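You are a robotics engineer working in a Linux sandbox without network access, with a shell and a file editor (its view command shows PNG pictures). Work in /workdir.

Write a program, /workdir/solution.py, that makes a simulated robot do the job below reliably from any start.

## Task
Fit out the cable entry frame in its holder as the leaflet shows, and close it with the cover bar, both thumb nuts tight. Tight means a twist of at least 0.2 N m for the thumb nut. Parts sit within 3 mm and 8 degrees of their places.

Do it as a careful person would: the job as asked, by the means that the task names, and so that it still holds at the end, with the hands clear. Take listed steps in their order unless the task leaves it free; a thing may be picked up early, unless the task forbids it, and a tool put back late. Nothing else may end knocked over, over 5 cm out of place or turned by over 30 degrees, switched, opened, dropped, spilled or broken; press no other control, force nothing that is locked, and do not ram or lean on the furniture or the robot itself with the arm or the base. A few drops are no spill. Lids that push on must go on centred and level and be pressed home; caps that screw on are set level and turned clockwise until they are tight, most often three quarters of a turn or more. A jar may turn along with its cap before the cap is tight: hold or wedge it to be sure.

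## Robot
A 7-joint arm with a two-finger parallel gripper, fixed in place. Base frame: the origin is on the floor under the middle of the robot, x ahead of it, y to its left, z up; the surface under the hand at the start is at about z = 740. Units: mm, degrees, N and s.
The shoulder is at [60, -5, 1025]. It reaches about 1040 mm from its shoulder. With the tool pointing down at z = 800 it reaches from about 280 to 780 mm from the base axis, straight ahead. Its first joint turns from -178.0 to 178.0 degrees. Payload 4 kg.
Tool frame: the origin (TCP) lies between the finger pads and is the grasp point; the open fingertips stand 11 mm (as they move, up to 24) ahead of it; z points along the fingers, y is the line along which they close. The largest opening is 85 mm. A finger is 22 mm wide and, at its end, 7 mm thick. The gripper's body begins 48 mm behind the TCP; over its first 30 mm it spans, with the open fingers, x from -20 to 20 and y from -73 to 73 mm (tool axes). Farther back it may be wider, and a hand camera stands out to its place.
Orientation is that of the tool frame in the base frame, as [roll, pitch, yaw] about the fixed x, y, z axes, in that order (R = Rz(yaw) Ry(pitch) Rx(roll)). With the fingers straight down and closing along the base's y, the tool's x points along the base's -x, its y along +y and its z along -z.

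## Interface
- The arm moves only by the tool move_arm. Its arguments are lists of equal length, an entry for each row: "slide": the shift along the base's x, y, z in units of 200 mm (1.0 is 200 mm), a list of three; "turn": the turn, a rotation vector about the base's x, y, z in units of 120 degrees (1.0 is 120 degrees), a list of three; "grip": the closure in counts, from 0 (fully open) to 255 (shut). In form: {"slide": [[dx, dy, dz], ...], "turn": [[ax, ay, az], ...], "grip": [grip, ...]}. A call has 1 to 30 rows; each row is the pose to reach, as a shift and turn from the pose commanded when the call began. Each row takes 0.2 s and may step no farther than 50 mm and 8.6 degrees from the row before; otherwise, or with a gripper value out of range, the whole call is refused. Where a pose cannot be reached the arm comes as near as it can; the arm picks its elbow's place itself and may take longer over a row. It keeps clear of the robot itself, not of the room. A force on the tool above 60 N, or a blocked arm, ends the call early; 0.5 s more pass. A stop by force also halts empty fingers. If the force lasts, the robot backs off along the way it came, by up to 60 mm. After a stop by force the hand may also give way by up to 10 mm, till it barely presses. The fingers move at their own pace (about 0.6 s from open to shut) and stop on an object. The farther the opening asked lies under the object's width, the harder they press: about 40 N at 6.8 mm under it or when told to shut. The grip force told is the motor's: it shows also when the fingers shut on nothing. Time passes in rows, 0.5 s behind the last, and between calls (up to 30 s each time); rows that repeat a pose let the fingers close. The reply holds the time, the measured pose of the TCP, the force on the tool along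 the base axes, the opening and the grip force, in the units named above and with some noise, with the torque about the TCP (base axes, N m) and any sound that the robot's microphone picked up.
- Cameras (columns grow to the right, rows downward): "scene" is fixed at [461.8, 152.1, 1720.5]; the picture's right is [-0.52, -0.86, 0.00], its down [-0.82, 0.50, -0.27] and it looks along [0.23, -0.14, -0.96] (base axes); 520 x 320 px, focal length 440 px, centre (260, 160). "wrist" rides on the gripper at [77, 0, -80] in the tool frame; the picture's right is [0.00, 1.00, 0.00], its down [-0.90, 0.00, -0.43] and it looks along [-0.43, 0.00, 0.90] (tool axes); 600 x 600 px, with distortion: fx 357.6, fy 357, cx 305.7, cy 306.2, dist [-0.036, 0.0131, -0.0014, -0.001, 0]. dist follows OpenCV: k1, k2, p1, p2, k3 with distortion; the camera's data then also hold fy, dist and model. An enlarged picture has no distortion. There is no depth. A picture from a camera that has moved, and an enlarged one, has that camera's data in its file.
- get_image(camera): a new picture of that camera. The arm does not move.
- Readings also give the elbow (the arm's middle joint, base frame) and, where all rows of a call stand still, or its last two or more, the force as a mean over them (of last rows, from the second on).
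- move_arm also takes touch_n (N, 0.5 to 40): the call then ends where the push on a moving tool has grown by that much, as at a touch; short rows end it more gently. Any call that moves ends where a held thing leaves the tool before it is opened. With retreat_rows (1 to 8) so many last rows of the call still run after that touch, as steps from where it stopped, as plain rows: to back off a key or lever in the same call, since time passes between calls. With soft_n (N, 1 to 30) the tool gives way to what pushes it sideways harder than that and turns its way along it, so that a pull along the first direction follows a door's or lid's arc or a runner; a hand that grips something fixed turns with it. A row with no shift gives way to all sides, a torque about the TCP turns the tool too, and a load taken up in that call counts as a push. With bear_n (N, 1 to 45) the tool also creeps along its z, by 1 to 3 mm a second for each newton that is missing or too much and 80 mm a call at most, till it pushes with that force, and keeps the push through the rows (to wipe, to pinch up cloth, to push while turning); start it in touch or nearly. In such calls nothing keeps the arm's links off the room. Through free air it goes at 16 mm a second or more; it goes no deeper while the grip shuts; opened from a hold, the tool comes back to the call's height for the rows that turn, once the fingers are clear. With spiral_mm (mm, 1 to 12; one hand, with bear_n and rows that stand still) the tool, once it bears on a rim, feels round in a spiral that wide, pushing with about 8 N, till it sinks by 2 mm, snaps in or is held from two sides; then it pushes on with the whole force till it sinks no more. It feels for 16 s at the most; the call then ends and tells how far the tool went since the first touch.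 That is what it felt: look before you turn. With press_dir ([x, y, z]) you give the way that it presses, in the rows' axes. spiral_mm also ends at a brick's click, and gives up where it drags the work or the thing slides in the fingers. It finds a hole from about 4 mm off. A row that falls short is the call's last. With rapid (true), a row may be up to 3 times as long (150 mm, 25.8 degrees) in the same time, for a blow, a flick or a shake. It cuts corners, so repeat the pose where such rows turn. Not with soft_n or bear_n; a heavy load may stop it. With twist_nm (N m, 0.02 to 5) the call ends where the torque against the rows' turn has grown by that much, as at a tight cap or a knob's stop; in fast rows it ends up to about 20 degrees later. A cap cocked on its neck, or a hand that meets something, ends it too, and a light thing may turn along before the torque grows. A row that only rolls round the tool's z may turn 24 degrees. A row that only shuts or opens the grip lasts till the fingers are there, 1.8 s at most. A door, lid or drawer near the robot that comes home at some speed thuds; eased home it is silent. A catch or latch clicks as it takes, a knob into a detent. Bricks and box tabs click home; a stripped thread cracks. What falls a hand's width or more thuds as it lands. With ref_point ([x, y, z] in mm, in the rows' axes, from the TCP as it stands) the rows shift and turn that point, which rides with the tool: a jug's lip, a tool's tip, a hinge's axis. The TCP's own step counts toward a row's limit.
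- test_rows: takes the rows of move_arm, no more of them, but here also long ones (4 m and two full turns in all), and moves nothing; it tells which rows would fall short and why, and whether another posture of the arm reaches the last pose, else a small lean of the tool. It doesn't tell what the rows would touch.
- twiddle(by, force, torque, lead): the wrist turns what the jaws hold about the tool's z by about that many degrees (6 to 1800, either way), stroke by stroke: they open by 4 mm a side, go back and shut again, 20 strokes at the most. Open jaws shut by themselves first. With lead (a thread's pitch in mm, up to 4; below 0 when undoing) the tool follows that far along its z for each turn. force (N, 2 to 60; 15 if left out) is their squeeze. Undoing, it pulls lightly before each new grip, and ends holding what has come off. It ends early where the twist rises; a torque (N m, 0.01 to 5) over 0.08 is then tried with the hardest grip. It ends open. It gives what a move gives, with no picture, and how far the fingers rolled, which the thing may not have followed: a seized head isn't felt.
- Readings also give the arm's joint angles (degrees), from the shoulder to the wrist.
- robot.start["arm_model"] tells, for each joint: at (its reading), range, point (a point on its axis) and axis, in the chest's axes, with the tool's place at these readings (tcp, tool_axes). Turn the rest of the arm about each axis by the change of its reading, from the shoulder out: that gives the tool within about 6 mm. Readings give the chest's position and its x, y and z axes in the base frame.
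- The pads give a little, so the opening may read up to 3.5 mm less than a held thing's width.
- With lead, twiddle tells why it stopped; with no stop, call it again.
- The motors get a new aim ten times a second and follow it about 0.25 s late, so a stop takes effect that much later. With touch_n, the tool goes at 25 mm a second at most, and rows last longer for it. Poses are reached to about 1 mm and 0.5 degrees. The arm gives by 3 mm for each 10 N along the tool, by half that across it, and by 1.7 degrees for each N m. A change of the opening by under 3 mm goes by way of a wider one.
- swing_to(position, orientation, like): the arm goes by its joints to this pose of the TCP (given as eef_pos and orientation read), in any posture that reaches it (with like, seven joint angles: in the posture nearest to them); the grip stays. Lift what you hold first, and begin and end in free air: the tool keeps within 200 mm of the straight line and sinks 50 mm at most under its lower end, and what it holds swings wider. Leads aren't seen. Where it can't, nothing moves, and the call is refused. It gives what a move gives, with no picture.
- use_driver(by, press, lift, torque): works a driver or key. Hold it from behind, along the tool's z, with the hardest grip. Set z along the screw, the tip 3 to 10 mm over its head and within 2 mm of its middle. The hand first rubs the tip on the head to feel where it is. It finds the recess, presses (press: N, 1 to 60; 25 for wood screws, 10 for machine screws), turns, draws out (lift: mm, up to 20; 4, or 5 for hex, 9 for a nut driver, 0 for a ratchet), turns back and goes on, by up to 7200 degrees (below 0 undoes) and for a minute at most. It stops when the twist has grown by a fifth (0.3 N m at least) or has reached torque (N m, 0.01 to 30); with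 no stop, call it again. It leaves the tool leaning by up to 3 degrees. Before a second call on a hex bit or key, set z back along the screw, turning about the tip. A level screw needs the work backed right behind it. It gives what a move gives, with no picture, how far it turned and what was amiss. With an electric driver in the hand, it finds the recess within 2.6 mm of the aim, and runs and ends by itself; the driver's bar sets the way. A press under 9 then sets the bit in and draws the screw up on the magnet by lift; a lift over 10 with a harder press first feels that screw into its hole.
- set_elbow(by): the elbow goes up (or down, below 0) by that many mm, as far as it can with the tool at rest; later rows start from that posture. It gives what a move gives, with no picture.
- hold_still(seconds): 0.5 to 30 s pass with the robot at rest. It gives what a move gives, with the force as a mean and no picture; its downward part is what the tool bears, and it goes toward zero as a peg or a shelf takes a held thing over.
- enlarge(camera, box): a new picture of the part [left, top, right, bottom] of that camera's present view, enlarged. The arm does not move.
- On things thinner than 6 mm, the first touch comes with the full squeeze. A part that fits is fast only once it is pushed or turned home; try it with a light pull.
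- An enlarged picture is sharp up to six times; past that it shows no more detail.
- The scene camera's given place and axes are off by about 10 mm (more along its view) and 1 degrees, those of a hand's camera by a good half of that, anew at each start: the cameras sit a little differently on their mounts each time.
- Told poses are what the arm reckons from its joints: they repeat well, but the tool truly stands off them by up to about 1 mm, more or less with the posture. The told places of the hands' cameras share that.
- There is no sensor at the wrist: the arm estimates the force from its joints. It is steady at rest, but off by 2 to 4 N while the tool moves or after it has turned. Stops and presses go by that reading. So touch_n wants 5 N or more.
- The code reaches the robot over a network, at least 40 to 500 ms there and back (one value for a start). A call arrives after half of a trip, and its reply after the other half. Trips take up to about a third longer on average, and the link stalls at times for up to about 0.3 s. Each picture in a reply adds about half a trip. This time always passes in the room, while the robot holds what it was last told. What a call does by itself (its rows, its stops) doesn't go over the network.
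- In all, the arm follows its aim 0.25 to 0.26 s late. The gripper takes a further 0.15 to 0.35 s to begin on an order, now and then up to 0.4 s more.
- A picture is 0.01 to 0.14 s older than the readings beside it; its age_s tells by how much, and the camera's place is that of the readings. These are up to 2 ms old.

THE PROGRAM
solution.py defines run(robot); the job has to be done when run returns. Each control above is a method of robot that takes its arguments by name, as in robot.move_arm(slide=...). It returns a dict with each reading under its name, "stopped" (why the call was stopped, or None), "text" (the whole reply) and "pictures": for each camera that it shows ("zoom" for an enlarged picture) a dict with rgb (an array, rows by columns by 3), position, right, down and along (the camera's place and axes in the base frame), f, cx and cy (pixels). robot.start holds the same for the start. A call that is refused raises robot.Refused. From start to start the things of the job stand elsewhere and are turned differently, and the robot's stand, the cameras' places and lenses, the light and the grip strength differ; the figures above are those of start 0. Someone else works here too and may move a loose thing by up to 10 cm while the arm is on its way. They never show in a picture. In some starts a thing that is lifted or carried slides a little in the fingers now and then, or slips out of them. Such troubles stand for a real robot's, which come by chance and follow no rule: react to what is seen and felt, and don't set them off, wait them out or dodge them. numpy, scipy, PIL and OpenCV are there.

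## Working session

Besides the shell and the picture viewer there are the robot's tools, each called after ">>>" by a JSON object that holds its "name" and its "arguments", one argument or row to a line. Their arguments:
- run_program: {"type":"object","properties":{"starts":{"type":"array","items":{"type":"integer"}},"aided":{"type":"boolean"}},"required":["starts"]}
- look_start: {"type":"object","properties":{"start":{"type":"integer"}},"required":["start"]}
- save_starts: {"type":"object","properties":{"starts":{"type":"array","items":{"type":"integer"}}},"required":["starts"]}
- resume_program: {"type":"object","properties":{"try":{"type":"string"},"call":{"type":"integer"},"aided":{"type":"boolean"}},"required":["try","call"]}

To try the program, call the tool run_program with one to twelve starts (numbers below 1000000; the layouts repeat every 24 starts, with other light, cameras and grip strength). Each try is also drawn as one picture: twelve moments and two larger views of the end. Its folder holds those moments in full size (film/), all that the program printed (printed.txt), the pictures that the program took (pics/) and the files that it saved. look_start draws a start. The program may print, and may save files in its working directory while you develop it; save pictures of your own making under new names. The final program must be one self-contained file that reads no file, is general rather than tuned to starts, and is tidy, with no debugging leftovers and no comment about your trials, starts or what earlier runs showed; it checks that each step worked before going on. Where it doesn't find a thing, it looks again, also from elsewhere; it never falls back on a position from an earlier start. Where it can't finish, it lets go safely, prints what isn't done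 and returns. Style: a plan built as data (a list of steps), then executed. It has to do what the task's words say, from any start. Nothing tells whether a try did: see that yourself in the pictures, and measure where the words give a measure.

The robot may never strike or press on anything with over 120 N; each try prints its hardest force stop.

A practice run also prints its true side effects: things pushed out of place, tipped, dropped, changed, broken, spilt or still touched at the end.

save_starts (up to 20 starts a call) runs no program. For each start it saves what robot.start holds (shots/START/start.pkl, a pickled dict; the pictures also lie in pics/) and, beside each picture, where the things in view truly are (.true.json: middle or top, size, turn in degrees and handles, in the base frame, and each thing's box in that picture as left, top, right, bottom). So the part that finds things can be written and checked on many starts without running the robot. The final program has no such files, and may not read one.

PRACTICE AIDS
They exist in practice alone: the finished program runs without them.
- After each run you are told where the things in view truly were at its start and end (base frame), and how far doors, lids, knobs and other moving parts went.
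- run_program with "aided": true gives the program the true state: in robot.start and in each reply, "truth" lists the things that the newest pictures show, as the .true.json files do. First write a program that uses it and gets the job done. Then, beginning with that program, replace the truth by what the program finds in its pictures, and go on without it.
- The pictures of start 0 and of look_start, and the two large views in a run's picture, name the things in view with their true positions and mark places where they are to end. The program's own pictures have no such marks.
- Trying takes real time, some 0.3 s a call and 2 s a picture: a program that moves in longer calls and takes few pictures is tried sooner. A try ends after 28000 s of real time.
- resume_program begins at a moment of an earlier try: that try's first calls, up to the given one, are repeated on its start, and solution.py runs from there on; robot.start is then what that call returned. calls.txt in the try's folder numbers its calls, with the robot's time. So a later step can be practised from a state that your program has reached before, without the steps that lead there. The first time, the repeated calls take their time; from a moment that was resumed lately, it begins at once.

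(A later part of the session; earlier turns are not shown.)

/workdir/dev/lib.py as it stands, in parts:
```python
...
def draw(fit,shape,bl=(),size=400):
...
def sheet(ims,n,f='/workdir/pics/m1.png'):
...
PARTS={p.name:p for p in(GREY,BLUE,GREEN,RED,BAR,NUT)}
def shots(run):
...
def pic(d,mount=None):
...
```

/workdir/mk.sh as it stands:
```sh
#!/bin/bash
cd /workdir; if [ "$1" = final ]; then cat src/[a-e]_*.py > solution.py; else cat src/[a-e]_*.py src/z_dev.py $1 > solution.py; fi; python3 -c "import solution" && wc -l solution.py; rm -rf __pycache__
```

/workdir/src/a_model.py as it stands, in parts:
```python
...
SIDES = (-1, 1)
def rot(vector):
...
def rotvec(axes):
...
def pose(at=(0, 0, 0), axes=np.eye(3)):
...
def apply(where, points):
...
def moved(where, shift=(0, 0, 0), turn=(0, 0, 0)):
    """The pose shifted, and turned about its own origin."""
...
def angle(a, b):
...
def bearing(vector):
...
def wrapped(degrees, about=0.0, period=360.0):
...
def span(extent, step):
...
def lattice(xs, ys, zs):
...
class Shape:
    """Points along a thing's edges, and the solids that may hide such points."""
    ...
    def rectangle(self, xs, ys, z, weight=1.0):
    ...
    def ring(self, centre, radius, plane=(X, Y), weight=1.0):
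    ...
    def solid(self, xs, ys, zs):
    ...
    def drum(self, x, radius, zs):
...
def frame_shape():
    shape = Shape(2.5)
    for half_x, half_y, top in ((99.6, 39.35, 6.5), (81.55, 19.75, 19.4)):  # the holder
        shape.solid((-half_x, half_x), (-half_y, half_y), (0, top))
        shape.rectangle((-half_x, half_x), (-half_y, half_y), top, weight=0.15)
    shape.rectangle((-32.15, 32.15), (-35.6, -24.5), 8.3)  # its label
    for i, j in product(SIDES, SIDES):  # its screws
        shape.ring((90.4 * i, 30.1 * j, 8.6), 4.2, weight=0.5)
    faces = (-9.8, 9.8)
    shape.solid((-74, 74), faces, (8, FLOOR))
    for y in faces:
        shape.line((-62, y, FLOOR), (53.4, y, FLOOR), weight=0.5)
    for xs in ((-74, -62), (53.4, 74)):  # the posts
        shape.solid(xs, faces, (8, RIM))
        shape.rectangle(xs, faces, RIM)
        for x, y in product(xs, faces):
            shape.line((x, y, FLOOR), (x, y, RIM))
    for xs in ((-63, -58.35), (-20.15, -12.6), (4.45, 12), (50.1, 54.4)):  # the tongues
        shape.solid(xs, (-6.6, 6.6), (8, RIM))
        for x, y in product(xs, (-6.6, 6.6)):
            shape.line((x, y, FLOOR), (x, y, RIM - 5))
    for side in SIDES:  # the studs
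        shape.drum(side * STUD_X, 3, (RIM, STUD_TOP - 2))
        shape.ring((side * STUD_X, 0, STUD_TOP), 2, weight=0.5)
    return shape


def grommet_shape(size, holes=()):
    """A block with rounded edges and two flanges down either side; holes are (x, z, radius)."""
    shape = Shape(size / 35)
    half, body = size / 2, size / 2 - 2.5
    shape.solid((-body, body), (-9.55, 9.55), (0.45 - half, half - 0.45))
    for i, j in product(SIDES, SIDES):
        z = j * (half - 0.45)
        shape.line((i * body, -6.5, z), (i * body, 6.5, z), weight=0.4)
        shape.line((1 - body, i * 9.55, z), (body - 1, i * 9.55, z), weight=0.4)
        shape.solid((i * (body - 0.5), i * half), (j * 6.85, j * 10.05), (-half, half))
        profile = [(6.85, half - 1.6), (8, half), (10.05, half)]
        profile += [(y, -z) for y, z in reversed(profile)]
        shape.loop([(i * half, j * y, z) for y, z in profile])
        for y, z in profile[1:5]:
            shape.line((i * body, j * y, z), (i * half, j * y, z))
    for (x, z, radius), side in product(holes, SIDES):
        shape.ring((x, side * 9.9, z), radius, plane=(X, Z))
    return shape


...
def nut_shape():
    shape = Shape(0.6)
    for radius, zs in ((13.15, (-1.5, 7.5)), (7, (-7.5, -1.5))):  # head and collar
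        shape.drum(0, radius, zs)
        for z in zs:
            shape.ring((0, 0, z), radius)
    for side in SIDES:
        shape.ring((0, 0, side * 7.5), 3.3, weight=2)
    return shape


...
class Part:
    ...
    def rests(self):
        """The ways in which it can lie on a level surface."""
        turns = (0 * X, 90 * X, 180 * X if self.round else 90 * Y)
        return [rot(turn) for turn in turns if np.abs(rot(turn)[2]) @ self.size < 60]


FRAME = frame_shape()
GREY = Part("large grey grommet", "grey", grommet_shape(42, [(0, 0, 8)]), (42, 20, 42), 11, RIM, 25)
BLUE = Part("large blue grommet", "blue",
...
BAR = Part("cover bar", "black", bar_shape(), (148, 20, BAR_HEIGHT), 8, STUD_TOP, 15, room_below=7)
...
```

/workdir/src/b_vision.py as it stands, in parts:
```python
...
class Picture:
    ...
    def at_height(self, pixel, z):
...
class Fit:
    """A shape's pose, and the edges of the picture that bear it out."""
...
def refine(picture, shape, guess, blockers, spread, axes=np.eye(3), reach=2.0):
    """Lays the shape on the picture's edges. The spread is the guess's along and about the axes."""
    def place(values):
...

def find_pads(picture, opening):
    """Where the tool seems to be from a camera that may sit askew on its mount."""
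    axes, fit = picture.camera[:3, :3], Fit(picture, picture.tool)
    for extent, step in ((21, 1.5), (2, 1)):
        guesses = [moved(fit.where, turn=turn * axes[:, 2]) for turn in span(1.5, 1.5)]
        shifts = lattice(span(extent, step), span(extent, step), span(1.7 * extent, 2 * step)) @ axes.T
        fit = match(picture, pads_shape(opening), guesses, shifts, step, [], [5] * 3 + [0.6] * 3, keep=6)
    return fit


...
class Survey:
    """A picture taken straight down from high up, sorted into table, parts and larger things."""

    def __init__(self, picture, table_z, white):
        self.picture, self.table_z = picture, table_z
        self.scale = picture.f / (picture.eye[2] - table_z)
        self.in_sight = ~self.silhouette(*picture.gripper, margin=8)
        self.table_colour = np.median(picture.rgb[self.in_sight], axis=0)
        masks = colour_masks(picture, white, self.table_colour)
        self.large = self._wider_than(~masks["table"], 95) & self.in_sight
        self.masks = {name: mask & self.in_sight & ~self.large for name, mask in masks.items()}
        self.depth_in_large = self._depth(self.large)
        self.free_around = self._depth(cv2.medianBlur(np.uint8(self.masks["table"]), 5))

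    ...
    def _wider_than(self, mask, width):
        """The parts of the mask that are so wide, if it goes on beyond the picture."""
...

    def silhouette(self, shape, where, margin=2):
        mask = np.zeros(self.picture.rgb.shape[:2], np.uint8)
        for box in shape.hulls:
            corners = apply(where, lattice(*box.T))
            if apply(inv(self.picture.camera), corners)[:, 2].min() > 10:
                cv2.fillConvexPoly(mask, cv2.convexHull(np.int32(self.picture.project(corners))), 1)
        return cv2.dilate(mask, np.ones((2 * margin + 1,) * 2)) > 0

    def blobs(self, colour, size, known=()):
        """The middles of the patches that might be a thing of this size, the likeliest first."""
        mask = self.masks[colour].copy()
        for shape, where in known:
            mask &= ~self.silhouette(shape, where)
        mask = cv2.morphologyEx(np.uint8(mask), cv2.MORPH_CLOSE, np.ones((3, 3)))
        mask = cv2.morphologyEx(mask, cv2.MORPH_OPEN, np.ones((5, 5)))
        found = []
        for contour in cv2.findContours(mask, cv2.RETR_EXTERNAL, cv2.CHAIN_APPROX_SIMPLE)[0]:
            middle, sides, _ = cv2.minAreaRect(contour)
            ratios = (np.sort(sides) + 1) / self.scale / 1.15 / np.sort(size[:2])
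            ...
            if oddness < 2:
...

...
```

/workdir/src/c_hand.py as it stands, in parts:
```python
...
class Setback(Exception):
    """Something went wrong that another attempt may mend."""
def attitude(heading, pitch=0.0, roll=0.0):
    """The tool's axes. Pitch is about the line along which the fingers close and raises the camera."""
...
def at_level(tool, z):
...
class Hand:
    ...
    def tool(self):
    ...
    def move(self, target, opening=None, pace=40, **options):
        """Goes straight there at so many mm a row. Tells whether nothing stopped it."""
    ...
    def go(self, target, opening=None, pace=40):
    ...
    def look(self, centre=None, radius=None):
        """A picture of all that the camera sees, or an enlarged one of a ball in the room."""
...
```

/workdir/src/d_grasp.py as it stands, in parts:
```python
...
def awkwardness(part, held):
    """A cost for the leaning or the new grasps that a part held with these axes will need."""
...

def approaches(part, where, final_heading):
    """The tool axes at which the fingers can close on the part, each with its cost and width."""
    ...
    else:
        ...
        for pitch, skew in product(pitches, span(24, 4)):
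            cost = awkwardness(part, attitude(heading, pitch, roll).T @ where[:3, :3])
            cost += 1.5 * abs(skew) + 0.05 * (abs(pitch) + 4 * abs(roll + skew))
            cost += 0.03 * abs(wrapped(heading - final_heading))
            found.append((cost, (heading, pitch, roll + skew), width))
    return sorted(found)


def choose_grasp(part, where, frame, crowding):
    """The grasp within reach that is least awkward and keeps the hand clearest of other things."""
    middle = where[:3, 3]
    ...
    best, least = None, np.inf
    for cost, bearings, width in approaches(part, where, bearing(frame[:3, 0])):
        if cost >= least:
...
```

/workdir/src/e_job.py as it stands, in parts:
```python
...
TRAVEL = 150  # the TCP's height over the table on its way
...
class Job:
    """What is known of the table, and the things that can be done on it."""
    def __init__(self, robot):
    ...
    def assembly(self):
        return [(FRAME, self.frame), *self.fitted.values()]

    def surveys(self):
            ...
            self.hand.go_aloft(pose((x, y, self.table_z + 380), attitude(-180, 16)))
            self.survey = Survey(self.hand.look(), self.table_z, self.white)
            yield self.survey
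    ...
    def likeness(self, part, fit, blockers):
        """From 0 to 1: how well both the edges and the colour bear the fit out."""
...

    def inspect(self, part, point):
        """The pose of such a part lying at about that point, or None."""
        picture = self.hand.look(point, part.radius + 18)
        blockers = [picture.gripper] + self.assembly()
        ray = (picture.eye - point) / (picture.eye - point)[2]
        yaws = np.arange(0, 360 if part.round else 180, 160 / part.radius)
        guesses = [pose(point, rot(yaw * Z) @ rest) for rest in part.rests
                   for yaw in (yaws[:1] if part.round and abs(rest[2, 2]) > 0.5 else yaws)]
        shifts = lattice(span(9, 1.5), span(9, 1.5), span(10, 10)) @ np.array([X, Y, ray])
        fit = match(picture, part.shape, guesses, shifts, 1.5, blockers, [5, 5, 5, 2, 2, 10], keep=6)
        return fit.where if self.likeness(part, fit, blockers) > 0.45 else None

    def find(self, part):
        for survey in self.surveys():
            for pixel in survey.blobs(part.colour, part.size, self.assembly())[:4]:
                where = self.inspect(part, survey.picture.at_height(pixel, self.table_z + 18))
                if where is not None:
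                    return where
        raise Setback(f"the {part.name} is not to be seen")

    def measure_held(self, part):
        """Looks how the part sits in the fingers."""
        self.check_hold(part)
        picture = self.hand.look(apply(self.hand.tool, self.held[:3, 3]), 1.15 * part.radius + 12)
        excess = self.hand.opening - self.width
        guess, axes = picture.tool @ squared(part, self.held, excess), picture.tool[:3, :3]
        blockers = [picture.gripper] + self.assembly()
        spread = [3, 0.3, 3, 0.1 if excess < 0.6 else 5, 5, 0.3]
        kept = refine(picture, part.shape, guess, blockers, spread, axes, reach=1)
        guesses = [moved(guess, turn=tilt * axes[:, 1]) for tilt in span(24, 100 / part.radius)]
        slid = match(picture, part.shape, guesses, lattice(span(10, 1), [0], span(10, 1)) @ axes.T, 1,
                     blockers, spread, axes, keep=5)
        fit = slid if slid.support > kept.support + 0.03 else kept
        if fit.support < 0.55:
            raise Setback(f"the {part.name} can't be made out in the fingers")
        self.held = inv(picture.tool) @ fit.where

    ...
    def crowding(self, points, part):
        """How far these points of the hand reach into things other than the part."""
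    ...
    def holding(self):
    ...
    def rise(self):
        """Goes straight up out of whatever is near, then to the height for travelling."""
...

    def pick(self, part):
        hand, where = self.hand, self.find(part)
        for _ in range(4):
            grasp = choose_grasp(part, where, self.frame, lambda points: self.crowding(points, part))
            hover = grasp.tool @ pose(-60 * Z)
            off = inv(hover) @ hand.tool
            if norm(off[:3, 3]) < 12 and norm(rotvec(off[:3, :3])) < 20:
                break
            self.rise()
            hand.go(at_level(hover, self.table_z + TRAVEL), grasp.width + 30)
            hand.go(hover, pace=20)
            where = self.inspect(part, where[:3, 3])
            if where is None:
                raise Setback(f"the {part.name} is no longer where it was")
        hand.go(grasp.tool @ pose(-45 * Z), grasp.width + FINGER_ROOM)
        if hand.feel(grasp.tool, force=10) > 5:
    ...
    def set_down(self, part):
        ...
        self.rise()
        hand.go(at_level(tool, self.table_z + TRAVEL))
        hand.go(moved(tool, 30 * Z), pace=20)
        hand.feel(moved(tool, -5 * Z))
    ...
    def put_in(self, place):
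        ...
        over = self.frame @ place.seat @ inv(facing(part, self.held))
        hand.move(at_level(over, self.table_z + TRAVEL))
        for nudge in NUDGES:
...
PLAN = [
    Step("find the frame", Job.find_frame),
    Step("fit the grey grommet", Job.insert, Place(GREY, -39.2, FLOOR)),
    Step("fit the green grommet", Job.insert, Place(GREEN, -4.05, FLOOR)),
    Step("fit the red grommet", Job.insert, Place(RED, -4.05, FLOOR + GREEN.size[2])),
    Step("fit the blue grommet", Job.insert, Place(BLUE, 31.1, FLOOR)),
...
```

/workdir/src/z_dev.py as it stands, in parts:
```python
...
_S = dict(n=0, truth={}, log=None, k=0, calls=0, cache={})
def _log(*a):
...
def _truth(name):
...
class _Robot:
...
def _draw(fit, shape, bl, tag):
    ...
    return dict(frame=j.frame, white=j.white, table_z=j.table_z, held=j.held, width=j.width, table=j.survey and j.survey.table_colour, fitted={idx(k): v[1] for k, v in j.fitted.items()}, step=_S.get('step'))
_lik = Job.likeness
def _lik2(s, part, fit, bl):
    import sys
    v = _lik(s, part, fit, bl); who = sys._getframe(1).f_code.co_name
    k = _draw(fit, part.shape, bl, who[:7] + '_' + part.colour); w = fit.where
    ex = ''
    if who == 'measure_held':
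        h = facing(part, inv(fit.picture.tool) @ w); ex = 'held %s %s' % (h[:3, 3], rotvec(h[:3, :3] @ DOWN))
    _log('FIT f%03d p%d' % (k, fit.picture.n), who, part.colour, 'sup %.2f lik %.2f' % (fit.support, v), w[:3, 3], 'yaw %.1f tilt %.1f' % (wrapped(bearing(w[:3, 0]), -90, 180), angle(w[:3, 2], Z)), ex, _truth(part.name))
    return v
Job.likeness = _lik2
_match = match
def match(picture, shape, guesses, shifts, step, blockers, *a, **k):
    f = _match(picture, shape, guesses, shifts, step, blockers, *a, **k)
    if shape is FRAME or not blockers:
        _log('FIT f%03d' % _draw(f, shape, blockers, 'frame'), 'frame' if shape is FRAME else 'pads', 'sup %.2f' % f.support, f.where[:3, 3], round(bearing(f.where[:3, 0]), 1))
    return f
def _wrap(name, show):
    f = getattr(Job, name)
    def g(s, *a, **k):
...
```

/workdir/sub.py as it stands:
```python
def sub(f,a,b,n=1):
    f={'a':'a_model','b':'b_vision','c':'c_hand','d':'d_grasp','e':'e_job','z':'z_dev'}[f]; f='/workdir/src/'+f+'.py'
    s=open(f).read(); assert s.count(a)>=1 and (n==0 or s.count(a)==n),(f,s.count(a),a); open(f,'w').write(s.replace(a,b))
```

View /tmp/m.png

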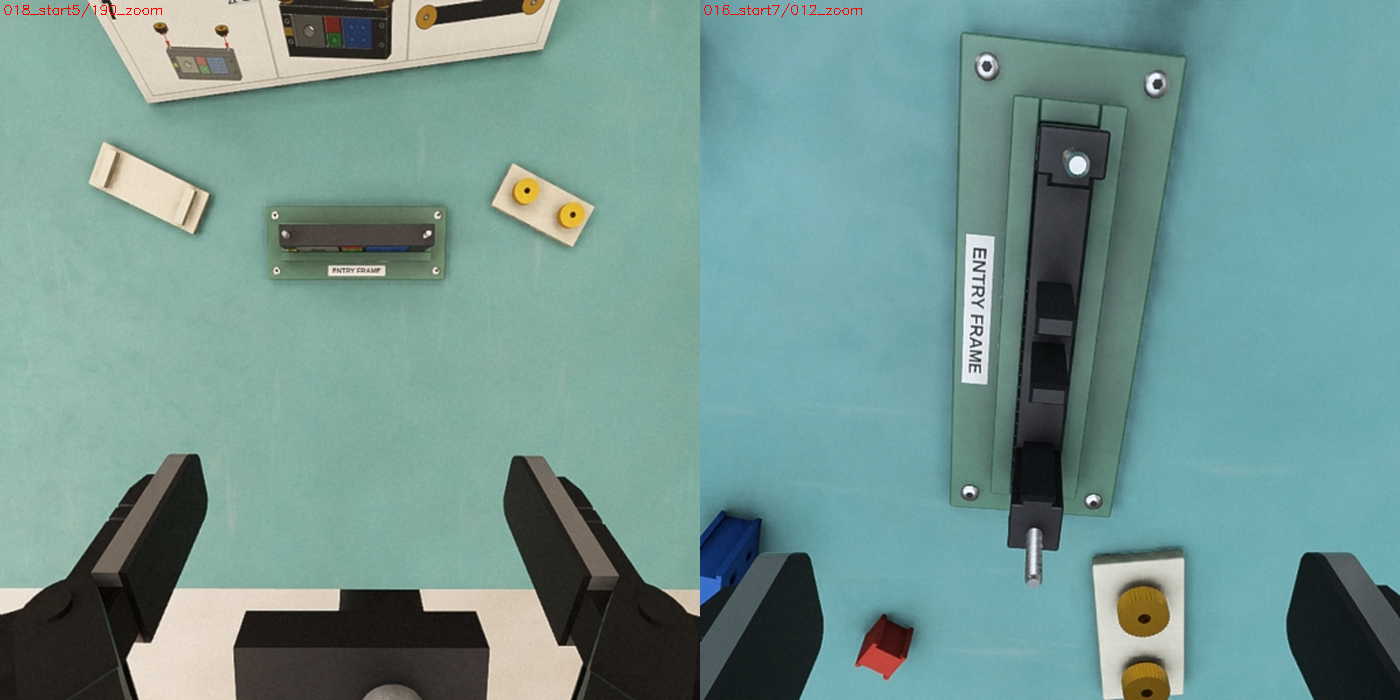

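```bash
cd /workdir && cp -r src src_v1 && python3 - <<'E'
from sub import sub
sub('a','''    for radius, zs in ((13.15, (-1.5, 7.5)), (7, (-7.5, -1.5))):  # head and collar
        shape.drum(0, radius, zs)
        for z in zs:
            shape.ring((0, 0, z), radius)
    for side in SIDES:
        shape.ring((0, 0, side * 7.5), 3.3, weight=2)
    return shape
''','''    for radius, zs, weight in ((13.15, (-1.5, 7.5), 1), (7.5, (-7.5, -1.5), 0.3)):  # head and collar
        shape.drum(0, radius, zs)
        for z in zs:
            shape.ring((0, 0, z), radius, weight=weight)
    for radius, z in ((3.3, 7.5), (4.25, -7.5)):  # the bore
        shape.ring((0, 0, z), radius, weight=3)
    return shape
''')
sub('a','''        turns = (0 * X, 90 * X, 180 * X if self.round else 90 * Y)
        return [rot(turn) for turn in turns if np.abs(rot(turn)[2]) @ self.size < 60]
''','''        turns = (0 * X, 47 * X, 90 * X, 180 * X) if self.round else (0 * X, 90 * X, 90 * Y)
        return [rot(turn) for turn in turns if np.abs(rot(turn)[2]) @ self.size < 60]

    def headings(self, rest):
        """Its axes as it lies in that way, for enough headings to cover all."""
        if self.round and abs(rest[2, 2]) > 0.99:
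            return [rest]
        return [rot(yaw * Z) @ rest for yaw in np.arange(0, 360 if self.round else 180, 160 / self.radius)]
''')
sub('a','''    shape = Shape(2.5)
    for half_x, half_y, top in ((99.6, 39.35, 6.5), (81.55, 19.75, 19.4)):  # the holder
        shape.solid((-half_x, half_x), (-half_y, half_y), (0, top))
        shape.rectangle((-half_x, half_x), (-half_y, half_y), top, weight=0.15)
    shape.rectangle((-32.15, 32.15), (-35.6, -24.5), 8.3)  # its label
    for i, j in product(SIDES, SIDES):  # its screws
        shape.ring((90.4 * i, 30.1 * j, 8.6), 4.2, weight=0.5)
    faces = (-9.8, 9.8)
''','''    shape, faces = Shape(2.5), (-9.8, 9.8)
''')
sub('a','''def grommet_shape(''','''def with_holder(shape):
    for half_x, half_y, top in ((99.6, 39.35, 6.5), (81.55, 19.75, 19.4)):
        shape.solid((-half_x, half_x), (-half_y, half_y), (0, top))
        shape.rectangle((-half_x, half_x), (-half_y, half_y), top, weight=0.15)
    shape.rectangle((-32.15, 32.15), (-35.6, -24.5), 8.3)  # the label
    for i, j in product(SIDES, SIDES):  # the screws
        shape.ring((90.4 * i, 30.1 * j, 8.6), 4.2, weight=0.5)
    return shape


def grommet_shape(''')
sub('a','FRAME = frame_shape()\n','BARE_FRAME, FRAME = frame_shape(), with_holder(frame_shape())\n')
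sub('b','''def find_pads(''','''def sight_lattice(picture, point, extent, step, rises):
    """Shifts of the point sideways, and by these heights along the line of sight."""
    ray = (picture.eye - point) / (picture.eye - point)[2]
    return lattice(span(extent, step), span(extent, step), rises) @ np.array([X, Y, ray])


def lying_fits(picture, part, point, blockers):
    """The best fit near the point for each way in which the part can lie level."""
    shifts = sight_lattice(picture, point, 9, 1.5, span(10, 10))
    return [match(picture, part.shape, [pose(point, axes) for axes in part.headings(rest)], shifts, 1.5,
                  blockers, [5, 5, 5, 2, 2, 10]) for rest in part.rests]


def leaning_fits(picture, part, point, blockers, rises):
    """The same from a slower search, for a part that may lie on other things or lean on them."""
    step, extent = max(2, part.radius / 20), max(10, part.radius / 2)
    tilts = [rot(tilt) for tilt in lattice(span(45, 15), span(45, 15), [0]) if norm(tilt) < 46]
    spread, fits = [5, 5, 10, 10, 10, 10], []
    for rest in part.rests:
        guesses = [pose(point, tilt @ axes) for axes in part.headings(rest)[::2] for tilt in tilts]
        fit = match(picture, part.shape, guesses, sight_lattice(picture, point, extent, step, rises), step,
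                    blockers, spread, keep=8)
        guesses = [moved(fit.where, turn=turn) for turn in lattice(span(12, 6), span(12, 6), span(5, 5))]
        shifts = sight_lattice(picture, fit.where[:3, 3], 2 * step, 1, span(8, 8))
        fits += [fit, match(picture, part.shape, guesses, shifts, 1, blockers, spread, keep=8)]
    return fits


def find_pads(''')
sub('b','''    def __init__(self, picture, table_z, white):''','''    def __init__(self, picture, table_z, white, known):''')
sub('b','''~self.silhouette(*picture.gripper, margin=8)''','''~self.silhouette([picture.gripper], margin=8)''')
sub('b','''self._wider_than(~masks["table"], 95)''','''self._wider_than(~masks["table"] & ~self.silhouette(known), 95)''')
sub('b','''    def silhouette(self, shape, where, margin=2):
        mask = np.zeros(self.picture.rgb.shape[:2], np.uint8)
        for box in shape.hulls:
            corners = apply(where, lattice(*box.T))
''','''    def silhouette(self, things, margin=2):
        mask = np.zeros(self.picture.rgb.shape[:2], np.uint8)
        for corners in (apply(where, lattice(*box.T)) for shape, where in things for box in shape.hulls):
''')
sub('b','''        mask = self.masks[colour].copy()
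        for shape, where in known:
            mask &= ~self.silhouette(shape, where)
''','''        mask = self.masks[colour] & ~self.silhouette(known)
''')
sub('e','''        return [(FRAME, self.frame), *self.fitted.values()]
''','''        return [] if self.frame is None else [(FRAME, self.frame), *self.fitted.values()]
''')
sub('e','Survey(self.hand.look(), self.table_z, self.white)','Survey(self.hand.look(), self.table_z, self.white, self.assembly())')
s=open('src/e_job.py').read()
i=s.index('    def inspect(');j=s.index('    def measure_held(')
s=s[:i]+'''    def inspect(self, part, point):
        """The pose of such a part at about that point, or None."""
        picture = self.hand.look(point, 1.3 * part.radius + 14)
        blockers = [picture.gripper] + self.assembly()

        def best(fits):
            return max(((self.likeness(part, fit, blockers), fit.where) for fit in fits), key=lambda pair: pair[0])

        level_score, level = best(lying_fits(picture, part, point, blockers))
        if level_score < 0.78:
            rises = self.table_z + np.arange(10, 100, 16) - point[2]
            score, leaning = best(leaning_fits(picture, part, point, blockers, rises))
            if score > max(0.55, level_score + 0.06):
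                return leaning
        return level if level_score > 0.5 else None

    def sightings(self, part):
        """Points at which the part may be: first away from the frame, then on it."""
        alike = [thing for place, thing in self.fitted.items() if part in (place.part, BAR)]
        alike += [(BARE_FRAME, self.frame)] * (part is BAR)
        for survey in self.surveys():
            tried = []
            for known in (self.assembly(), alike):
                for pixel in survey.blobs(part.colour, part.size, known)[:3]:
                    if all(norm(pixel - other) > 4 for other in tried):
                        tried.append(pixel)
                        yield survey.picture.at_height(pixel, self.table_z + 18)

    def find(self, part):
        for point in self.sightings(part):
            where = self.inspect(part, point)
            if where is not None:
                return where
        raise Setback(f"the {part.name} is not to be seen")

'''+s[j:]
open('src/e_job.py','w').write(s)
sub('e','''        hand, where = self.hand, self.find(part)
        for _ in range(4):
            grasp = choose_grasp(part, where, self.frame, lambda points: self.crowding(points, part))
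            hover = grasp.tool @ pose(-60 * Z)
            off = inv(hover) @ hand.tool
            if norm(off[:3, 3]) < 12 and norm(rotvec(off[:3, :3])) < 20:
                break
            self.rise()
            hand.go(at_level(hover, self.table_z + TRAVEL), grasp.width + 30)
            hand.go(hover, pace=20)
            where = self.inspect(part, where[:3, 3])
            if where is None:
                raise Setback(f"the {part.name} is no longer where it was")
        hand.go(''','''        hand, (where, grasp) = self.hand, self.hover_over(part)
        hand.go(''')
sub('e','''    def pick(self, part):
''','''    def hover_over(self, part):
        """Brings the open hand close to the part. Gives its pose as seen from there, and a grasp."""
        hand, where, grasp = self.hand, self.find(part), None
        for _ in range(5):
            grasp = choose_grasp(part, where, self.frame, lambda points: self.crowding(points, part), grasp)
            hover = grasp.tool @ pose(-60 * Z)
            off = inv(hover) @ hand.tool
            if norm(off[:3, 3]) < 15 and norm(rotvec(off[:3, :3])) < 20:
                return where, grasp
            self.rise()
            hand.go(at_level(hover, self.table_z + TRAVEL), grasp.width + 30)
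            hand.go(hover, pace=20)
            where = self.inspect(part, where[:3, 3])
            if where is None:
                break
        raise Setback(f"the {part.name} is no longer where it was")

    def pick(self, part):
''')
sub('d','''def approaches(part, where, final_heading):''','''def approaches(part, where, final_heading, earlier):''')
sub('d','''            cost = awkwardness(part, attitude(heading, pitch, roll).T @ where[:3, :3])
''','''            axes = attitude(heading, pitch, roll)
            cost = awkwardness(part, axes.T @ where[:3, :3])
''')
sub('d','''            found.append((cost,''','''            if earlier:
                cost += min(10, 0.3 * norm(rotvec(axes.T @ earlier.tool[:3, :3])))
            found.append((cost,''')
sub('d','''def choose_grasp(part, where, frame, crowding):
    """The grasp within reach that is least awkward and keeps the hand clearest of other things."""''','''def choose_grasp(part, where, frame, crowding, earlier):
    """The grasp within reach that is least awkward, clearest of other things and most like the earlier one."""''')
sub('d','bearing(frame[:3, 0])):','bearing(frame[:3, 0]), earlier):')
sub('e','hand.move(at_level(over, self.table_z + TRAVEL))','hand.move(at_level(over, self.table_z + TRAVEL), pace=20)')
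sub('e','''        hand.go(at_level(tool, self.table_z + TRAVEL))
        hand.go(moved(tool, 30 * Z), pace=20)''','''        hand.go(at_level(tool, self.table_z + TRAVEL), pace=20)
        hand.go(moved(tool, 30 * Z), pace=20)''')
# practice hooks
s=open('src/z_dev.py').read()
i=s.index('_lik = Job.likeness');j=s.index('_match = match')
s=s[:i]+'''_lik = Job.likeness
def _show(s, part, fit, bl, v, who):
    k = _draw(fit, part.shape, bl, who[:7] + '_' + part.colour); w = fit.where
    _log('FIT f%03d p%d' % (k, fit.picture.n), who, part.colour, 'sup %.2f lik %.2f' % (fit.support, v), w[:3, 3], 'yaw %.1f tilt %.1f' % (wrapped(bearing(w[:3, 0]), -90, 180), angle(w[:3, 2], Z)), _truth(part.name))
def _lik2(s, part, fit, bl):
    import sys
    v = _lik(s, part, fit, bl); who = sys._getframe(1).f_code.co_name
    if who == 'height_over': _show(s, part, fit, bl, v, who)
    else: _S.setdefault('cands', []).append((v, fit, bl))
    return v
Job.likeness = _lik2
_insp = Job.inspect
def _insp2(s, part, *a):
    _S['cands'] = []; t = _tm.process_time(); r = _insp(s, part, *a); c = _S['cands']
    v, fit, bl = max(c, key=lambda e: e[0] + 10 * (e[1].where is r))
    _show(s, part, fit, bl, v, 'inspect' + ('' if r is not None else '-NONE') + ('-wide%d(level %.2f)' % (_tm.process_time() - t, max(e[0] for e in c[:len(part.rests)])) if len(c) > len(part.rests) else ''))
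    return r
Job.inspect = _insp2
'''+s[j:]
open('src/z_dev.py','w').write(s)
E
cat > dev/drops.py <<'E'


# practice only: the fingers let the part go at a random row of some carries
_D = dict(left=None, was=False, rng=None, count={})
_ga = _Robot.__getattr__
def _ga2(s, n):
    g = _ga(s, n)
    if n != 'move_arm': return g
    def h(**k):
        if _D['rng'] is None: _D['rng'] = np.random.default_rng(int(s.r.start['pictures']['wrist']['rgb'].sum()) if 'wrist' in s.r.start['pictures'] else 1)
        rng = _D['rng']; holding = _S['job'].holding()
        if holding and not _D['was']:
            st = _S['step']; _D['left'] = int(rng.integers(3, 26)) if rng.random() < RATE.get(st, .5) and not _D['count'].get(st) else None; _D['count'][st] = 1
        _D['was'] = holding
        if holding and _D['left'] is not None and 'touch_n' not in k:
            m = len(k['grip'])
            if _D['left'] < m:
                c = min(m, _D['left'] + 2); w = int(255 * (1 - (_S['job'].width + 12) / 85))
                g(slide=k['slide'][:c], turn=k['turn'][:c], grip=[255] * _D['left'] + [w] * (c - _D['left'])); _D['left'] = None
                r = g(slide=[[0, 0, 0]], turn=[[0, 0, 0]], grip=[255]); _log('DROP', r['eef_pos'])
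                return dict(r, stopped='slip')
            _D['left'] -= m
        return g(**k)
    return h
_Robot.__getattr__ = _ga2
RATE = {1: .7, 2: .7, 3: .7, 4: .7, 5: .8, 6: .8, 8: .8}
E
./mk.sh dev/drops.py
cat > dev/insp.py <<'E'
# offline: re-run inspect on recorded pictures
exec(open('/workdir/dev/lib.py').read())
import re,types
def job_for(d):
    j=Job.__new__(Job);s=d['state'];j.frame=s['frame'];j.white=s['white'];j.table_z=s['table_z'];j.held=s['held'];j.width=s['width']
    j.fitted={PLAN[i].place:(PLAN[i].place.part.shape,w) for i,w in s['fitted'].items()}
    j.survey=types.SimpleNamespace(table_colour=s['table']);p=pic(d);j.hand=types.SimpleNamespace(look=lambda *a:p,opening=d['w'],tool=d['tool']);j.pic=p
    return j
COL={p.colour:p for p in PARTS.values()}
if __name__=='__main__':
    ims=[]
    for spec in sys.argv[1:]:
        run,*only=spec.split(':');S=shots(run)
        for l in open(f'/workdir/runs/{run}/log.txt'):
            m=re.match(r'FIT f\d+ p(\d+) inspect\S*(?: [\d.]+\))? (\w+) sup \S+ lik (\S+)',l)
            if not m or (only and m[1] not in only and m[2] not in only): continue
            d=S[int(m[1])];j=job_for(d);part=COL[m[2]];t=time.time();w=j.inspect(part,d['args'][0]);t=time.time()-t
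            bl=[j.pic.gripper]+j.assembly();T=d['truth'].get(part.name,[])
            if w is None: print(run,m[1],m[2],'old',m[3],'None %.1fs'%t,[(x['centre'],x['tilt']) for x in T]);ims.append(draw(Fit(j.pic,pose((0,0,0))),part.shape,bl));continue
            f=refine(j.pic,part.shape,w,bl,[1e-3]*6,reach=.5);ims.append(draw(f,part.shape,bl))
            x=min(T,key=lambda x:norm(w[:3,3]-x['centre'])) if T else dict(centre=0,tilt=None)
            print(run,m[1],m[2],'old',m[3],'new %.2f'%j.likeness(part,f,bl),'%.1fs'%t,w[:3,3]-x['centre'],'tilt %.0f'%angle(w[:3,2],Z),x['tilt'])
    sheet(ims[:16],4)
E
python3 dev/insp.py 018_start5
```

```text
1403 solution.py
018_start5 2 brass old 1.00 new 0.99 1.4s [-0.54 -0.03  0.85] tilt 0 0
018_start5 3 brass old 1.00 new 1.00 1.4s [ 0.2  -0.71  0.26] tilt 0 0
018_start5 6 brass old 0.96 new 0.96 1.3s [-0.35 -0.57  0.86] tilt 0 0
018_start5 7 brass old 0.98 new 0.99 1.9s [ 0.55 -1.61 -1.16] tilt 0 0
018_start5 10 brass old 0.81 new 0.93 1.7s [-0.45  0.32  0.72] tilt 180 180
018_start5 11 brass old 0.80 new 0.95 1.8s [ 0.29 -0.55 -0.01] tilt 180 180
018_start5 14 brass old 0.79 new 0.76 1.6s [ 0.95  2.64 10.13] tilt 180 180
018_start5 15 brass old 0.81 new 0.96 1.4s [ 0.01 -1.2  -1.4 ] tilt 180 180
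018_start5 18 brass old 0.97 new 0.97 1.2s [-0.86  0.26  0.87] tilt 0 0
018_start5 19 brass old 0.98 new 1.00 1.3s [-0.08 -1.43 -1.36] tilt 0 0
018_start5 22 brass old 0.79 new 0.94 1.2s [-0.82 -0.21  0.54] tilt 180 180
018_start5 23 brass old 0.83 new 0.95 1.4s [ 0.02 -0.86 -0.2 ] tilt 180 180
018_start5 26 brass old 0.81 new 0.95 1.3s [0.14 0.11 0.47] tilt 180 180
018_start5 27 brass old 0.84 new 0.99 1.3s [-0.28 -1.29  1.73] tilt 180 180
018_start5 28 brass old 0.79 new 0.95 1.6s [0.57 0.24 1.55] tilt 180 180
018_start5 29 brass old 0.83 new 0.96 1.5s [ 0.82 -0.14 -0.08] tilt 180 180
018_start5 30 brass old 0.79 new 0.96 1.4s [ 0.76 -0.5   0.15] tilt 180 180
018_start5 32 brass old 0.79 new 0.80 1.5s [ 2.13  3.39 10.21] tilt 180 180
018_start5 33 brass old 0.48 new 0.99 22.0s [ 0.63 -0.43  0.97] tilt 180 180
018_start5 36 brass old 0.83 new 0.96 1.4s [-0.63 -0.49  0.6 ] tilt 180 180
018_start5 37 brass old 0.80 new 0.95 1.7s [ 0.12 -0.73  0.25] tilt 180 180
018_start5 40 brass old 0.93 new 0.94 1.4s [-0.46  0.14  0.69] tilt 0 0
018_start5 41 brass old 0.98 new 0.99 2.0s [ 0.34 -0.34  0.09] tilt 0 0
```

```bash
cd /workdir && python3 - <<'E'
s=open('src/b_vision.py').read()
i=s.index('def lying_fits(');j=s.index('def find_pads(')
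s=s[:i]+'''def polished(fit, shape, turns, blockers, spread):
    """The better of the fit and one from a finer search around it."""
    shifts = sight_lattice(fit.picture, fit.where[:3, 3], 3, 1, span(12, 4))
    finer = match(fit.picture, shape, [moved(fit.where, turn=turn) for turn in turns], shifts, 1,
                  blockers, spread, keep=6)
    return max(fit, finer, key=lambda other: other.support)


def lying_fits(picture, part, point, blockers):
    """The best fit near the point for each way in which the part can lie level."""
    shifts, spread = sight_lattice(picture, point, 9, 1.5, span(10, 10)), [5, 5, 5, 1, 1, 10]
    for rest in part.rests:
        guesses = [pose(point, axes) for axes in part.headings(rest)]
        fit = match(picture, part.shape, guesses, shifts, 1.5, blockers, spread)
        yield polished(fit, part.shape, [0 * Z], blockers, spread)


def leaning_fits(picture, part, point, blockers, rises):
    """The same from a slower search, for a part that may lie on other things or lean on them."""
    step = max(2, part.radius / 20)
    shifts, spread = sight_lattice(picture, point, max(10, part.radius / 2), step, rises), [5, 5] + [10] * 4
    tilts = [rot(tilt) for tilt in lattice(span(45, 15), span(45, 15), [0]) if norm(tilt) < 25 + 21 * (not part.round)]
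    for rest in part.rests:
        guesses = [pose(point, tilt @ axes) for axes in part.headings(rest)[::2] for tilt in tilts]
        fit = match(picture, part.shape, guesses, shifts, step, blockers, spread, keep=8)
        yield polished(fit, part.shape, lattice(span(12, 6), span(12, 6), span(5, 5)), blockers, spread)


'''+s[j:]
open('src/b_vision.py','w').write(s)
E
(python3 dev/insp.py 018_start5:14:32:33 016_start1 016_start2 > /tmp/a.txt &  python3 dev/insp.py 016_start8 016_start10 016_start12 > /tmp/b.txt; wait); cat /tmp/a.txt /tmp/b.txt | cut -c5-
```

```text
start5 14 brass old 0.79 new 0.94 3.0s [-1.36 -1.17 -3.03] tilt 180 180
start5 32 brass old 0.79 new 0.83 3.0s [2.04 3.26 9.9 ] tilt 180 180
start5 33 brass old 0.48 new 1.00 3.2s [ 0.62 -0.43  0.97] tilt 180 180
start1 8 grey old 0.97 new 0.95 2.9s [ 1.8   3.38 -2.37] tilt 3 0
start1 9 grey old 0.96 new 0.96 1.7s [-0.98 -0.07 -0.  ] tilt 0 0
start1 38 green old 0.93 new 0.93 1.4s [ 4.56 -1.78  2.6 ] tilt 1 0
start1 39 green old 0.88 new 0.88 1.4s [-0.51  0.11  0.69] tilt 0 0
start1 50 red old 0.93 new 0.92 2.2s [-5.23  0.95 -0.07] tilt 0 0
start1 51 red old 0.89 new 0.89 2.3s [ 0.51 -1.15  0.39] tilt 0 0
start1 55 red old 0.89 new 0.88 1.3s [-4.12  0.05  0.39] tilt 0 0
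start1 56 red old 0.89 new 0.89 1.4s [-0.36 -1.14  0.22] tilt 0 0
start1 64 blue old 0.92 new 0.91 1.7s [-1.29  1.71 -0.91] tilt 2 0
start1 65 blue old 0.91 new 0.90 1.7s [ 0.06 -0.09  0.12] tilt 1 0
start1 73 black old 0.98 new 0.99 1.9s [ 8.96 -4.35  1.5 ] tilt 1 0
start1 74 black old 0.98 new 0.98 1.9s [ 0.64  0.19 -0.11] tilt 1 0
start1 75 black old 0.98 new 0.98 1.8s [ 0.8  -0.59 -0.62] tilt 1 0
start1 78 black old 1.00 new 1.00 2.9s [ 1.75  3.46 -1.22] tilt 2 180
start1 79 black old 0.99 new 0.99 1.8s [-0.61 -0.66  1.58] tilt 2 180
start1 85 black old 1.00 new 1.00 2.0s [-73.01 253.56 -99.18] tilt 2 177
start1 86 black old 0.96 new 1.00 1.8s [-82.12 251.59 -96.56] tilt 2 177
start1 99 black old 0.95 new 0.95 1.8s [0.92 0.23 0.09] tilt 90 90
start1 100 black old 0.97 new 0.97 1.6s [-1.36  0.72  2.84] tilt 91 90
start1 104 black old 0.98 new 0.98 1.6s [0.71 4.27 0.04] tilt 2 180
start1 105 black old 0.97 new 0.97 1.7s [ 0.02 -0.44  1.14] tilt 2 180
start1 115 brass old 0.98 new 0.97 1.4s [-4.11 -4.48 -2.62] tilt 1 0
start1 116 brass old 1.00 new 1.00 1.6s [ 0.1  -1.12 -0.31] tilt 1 0
start1 126 brass old 0.98 new 0.98 1.4s [-2.79 -5.   -2.01] tilt 1 0
start1 127 brass old 1.00 new 1.00 1.5s [-0.62 -1.49 -0.49] tilt 1 0
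start2 9 grey old 1.00 new 0.99 1.4s [-0.57  0.12 -1.97] tilt 0 0
start2 10 grey old 1.00 new 1.00 1.4s [-0.03  0.2   0.51] tilt 0 0
start2 18 green old 0.95 new 0.95 1.1s [-0.56 -0.31 -0.05] tilt 0 0
start2 19 green old 0.89 new 0.90 1.1s [-0.43 -0.15  0.85] tilt 0 0
start2 27 red old 0.82 new 0.94 1.2s [-1.01 -0.05  1.91] tilt 0 0
start2 28 red old 0.95 new 0.95 1.2s [-0.3 -0.   0.3] tilt 0 0
start2 29 red old 0.89 new 0.89 1.2s [-0.31  0.22  0.52] tilt 0 0
start2 40 blue old 0.92 new 0.91 1.5s [-0.    0.   -0.37] tilt 0 0
start2 41 blue old 0.90 new 0.91 1.6s [0.41 0.13 0.34] tilt 0 0
start2 49 black old 0.98 new 0.98 1.7s [ 1.15  2.16 -2.98] tilt 1 0
start2 50 black old 0.99 new 1.00 1.7s [-0.26  0.88  2.09] tilt 1 0
start2 58 brass old 0.98 new 0.98 1.4s [-0.07 -0.97  0.36] tilt 1 0
start2 59 brass old 1.00 new 1.00 1.6s [ 0.16 -0.19  0.29] tilt 0 0
start2 69 brass old 0.98 new 0.98 1.4s [ 0.9  -1.38 -1.03] tilt 1 0
start2 70 brass old 0.98 new 0.99 1.6s [ 0.52 -0.26 -0.06] tilt 0 0
start8 9 grey old 0.89 new 0.88 1.9s [ 1.64 -0.08 -2.34] tilt 1 0
start8 10 grey old 0.98 new 0.98 2.0s [0.84 0.24 0.9 ] tilt 0 0
start8 18 green old 0.91 new 0.91 1.4s [ 1.19 -0.22  0.04] tilt 0 0
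start8 19 green old 0.89 new 0.87 1.4s [0.79 0.33 1.18] tilt 0 0
start8 27 red old 0.90 new 0.89 1.4s [ 1.17 -0.41  1.32] tilt 0 0
start8 28 red old 0.89 new 0.89 1.5s [ 1.12 -0.03  0.74] tilt 0 0
start8 36 blue old 0.91 new 0.91 2.0s [ 0.73 -1.63 -0.04] tilt 0 0
start8 37 blue old 0.90 new 0.90 1.8s [ 0.39 -0.76  0.38] tilt 0 0
start8 39 blue old 0.91 new 0.91 1.9s [ 0.99 -1.15 -0.47] tilt 0 0
start8 40 blue old 0.90 new 0.89 1.8s [ 0.17 -0.16  0.62] tilt 0 0
start8 48 black old 1.00 new 1.00 2.0s [ 1.55 -0.04 -1.24] tilt 0 0
start8 49 black old 0.98 new 0.99 2.1s [ 0.28 -0.31  2.63] tilt 1 0
start8 57 brass old 0.99 new 0.99 2.1s [ 1.09 -1.73  0.76] tilt 0 0
start8 58 brass old 1.00 new 1.00 1.8s [ 0.64 -0.8   0.12] tilt 0 0
start8 68 brass old 1.00 new 1.00 1.6s [ 0.27 -0.75  1.69] tilt 0 0
start8 69 brass old 0.99 new 0.99 1.8s [-0.02 -0.07  0.18] tilt 0 0
start10 9 grey old 0.97 new 0.97 1.8s [-0.03 -0.16 -0.26] tilt 0 0
start10 10 grey old 1.00 new 1.00 1.6s [-0.23  0.45  0.58] tilt 0 0
start10 18 green old 0.99 new 0.99 1.2s [-0.22  1.25 -1.25] tilt 0 0
start10 19 green old 0.89 new 0.90 1.5s [-0.02  0.44  1.11] tilt 0 0
start10 27 red old 0.90 new 0.89 1.6s [ 0.8  -0.61 -0.58] tilt 0 0
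start10 28 red old 0.89 new 0.89 2.2s [-0.12  0.24  0.15] tilt 0 0
start10 36 blue old 0.92 new 0.91 1.7s [ 0.24  0.21 -1.15] tilt 0 0
start10 37 blue old 0.85 new 0.83 1.5s [-0.06  0.83  0.22] tilt 0 0
start10 45 black old 1.00 new 1.00 1.7s [ 1.06  1.61 -2.32] tilt 1 0
start10 46 black old 1.00 new 1.00 2.0s [-0.05 -0.12  1.02] tilt 1 0
start10 54 brass old 0.97 new 0.97 1.5s [ 1.41 -1.68 -2.34] tilt 1 0
start10 55 brass old 1.00 new 1.00 1.6s [-0.69 -0.03 -0.51] tilt 0 0
start10 57 brass old 0.98 new 0.98 1.5s [ 1.03 -0.07  0.5 ] tilt 0 0
start10 58 brass old 1.00 new 1.00 1.6s [ 0.23 -0.27 -0.33] tilt 0 0
start10 70 brass old 0.97 new 0.98 1.4s [ 0.41 -0.82 -0.08] tilt 1 0
start10 71 brass old 0.92 new 0.93 1.6s [-0.65 -0.11 -0.03] tilt 0 0
start10 73 brass old 0.97 new 0.98 1.5s [ 0.79 -1.29 -1.35] tilt 1 0
start10 74 brass old 0.92 new 0.93 1.6s [-0.58 -0.15  0.1 ] tilt 0 0
start10 76 brass old 0.96 new 0.97 1.5s [ 0.84 -0.87 -0.96] tilt 1 0
start10 77 brass old 0.99 new 0.99 1.6s [-0.39 -0.19  0.31] tilt 1 0
start10 79 brass old 0.97 new 0.98 1.5s [ 1.37 -1.7  -2.06] tilt 1 0
start10 80 brass old 0.91 new 0.92 1.7s [-0.25 -0.04 -0.1 ] tilt 1 0
start10 82 brass old 0.98 new 0.98 1.5s [ 1.11 -1.87 -1.62] tilt 1 0
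start10 83 brass old 0.92 new 0.93 1.6s [-0.45 -0.28  0.04] tilt 1 0
start10 85 brass old 0.97 new 0.97 1.5s [ 1.24 -1.65 -1.59] tilt 1 0
start10 86 brass old 0.97 new 0.97 1.6s [-0.3  -0.03  0.4 ] tilt 1 0
start12 9 grey old 0.98 new 0.99 1.4s [-1.71  0.82 -1.23] tilt 1 0
start12 10 grey old 0.99 new 0.99 1.5s [-0.75  0.69  0.19] tilt 0 0
start12 18 green old 0.89 new 0.89 1.1s [-2.12  0.28 -0.4 ] tilt 0 0
start12 19 green old 0.90 new 0.91 1.2s [-1.49  0.21  0.49] tilt 0 0
start12 21 green old 0.87 new 0.88 1.1s [-1.35  0.58 -0.28] tilt 0 0
start12 22 green old 0.94 new 0.94 1.2s [-0.72  0.45  0.84] tilt 0 0
start12 30 red old 0.94 new 0.94 1.1s [-1.79  0.06 -0.79] tilt 0 0
start12 31 red old 0.89 new 0.89 1.2s [-1.    1.04 -0.06] tilt 0 0
start12 41 blue old 0.95 new 0.96 1.6s [-1.82  0.75  4.65] tilt 1 0
start12 42 blue old 0.90 new 0.90 1.5s [-0.61  0.62  0.03] tilt 0 0
start12 50 black old 0.97 new 0.96 1.6s [-0.12  0.28 -3.23] tilt 1 0
start12 51 black old 0.98 new 0.98 1.7s [-1.3   0.29  0.36] tilt 1 0
start12 59 brass old 0.98 new 0.98 1.4s [ 0.25 -2.12 -5.57] tilt 0 0
start12 60 brass old 1.00 new 1.00 1.6s [-0.14  0.26 -0.68] tilt 0 0
```

```bash
cd /workdir && ./mk.sh dev/drops.py
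```

```text
1409 solution.py
```

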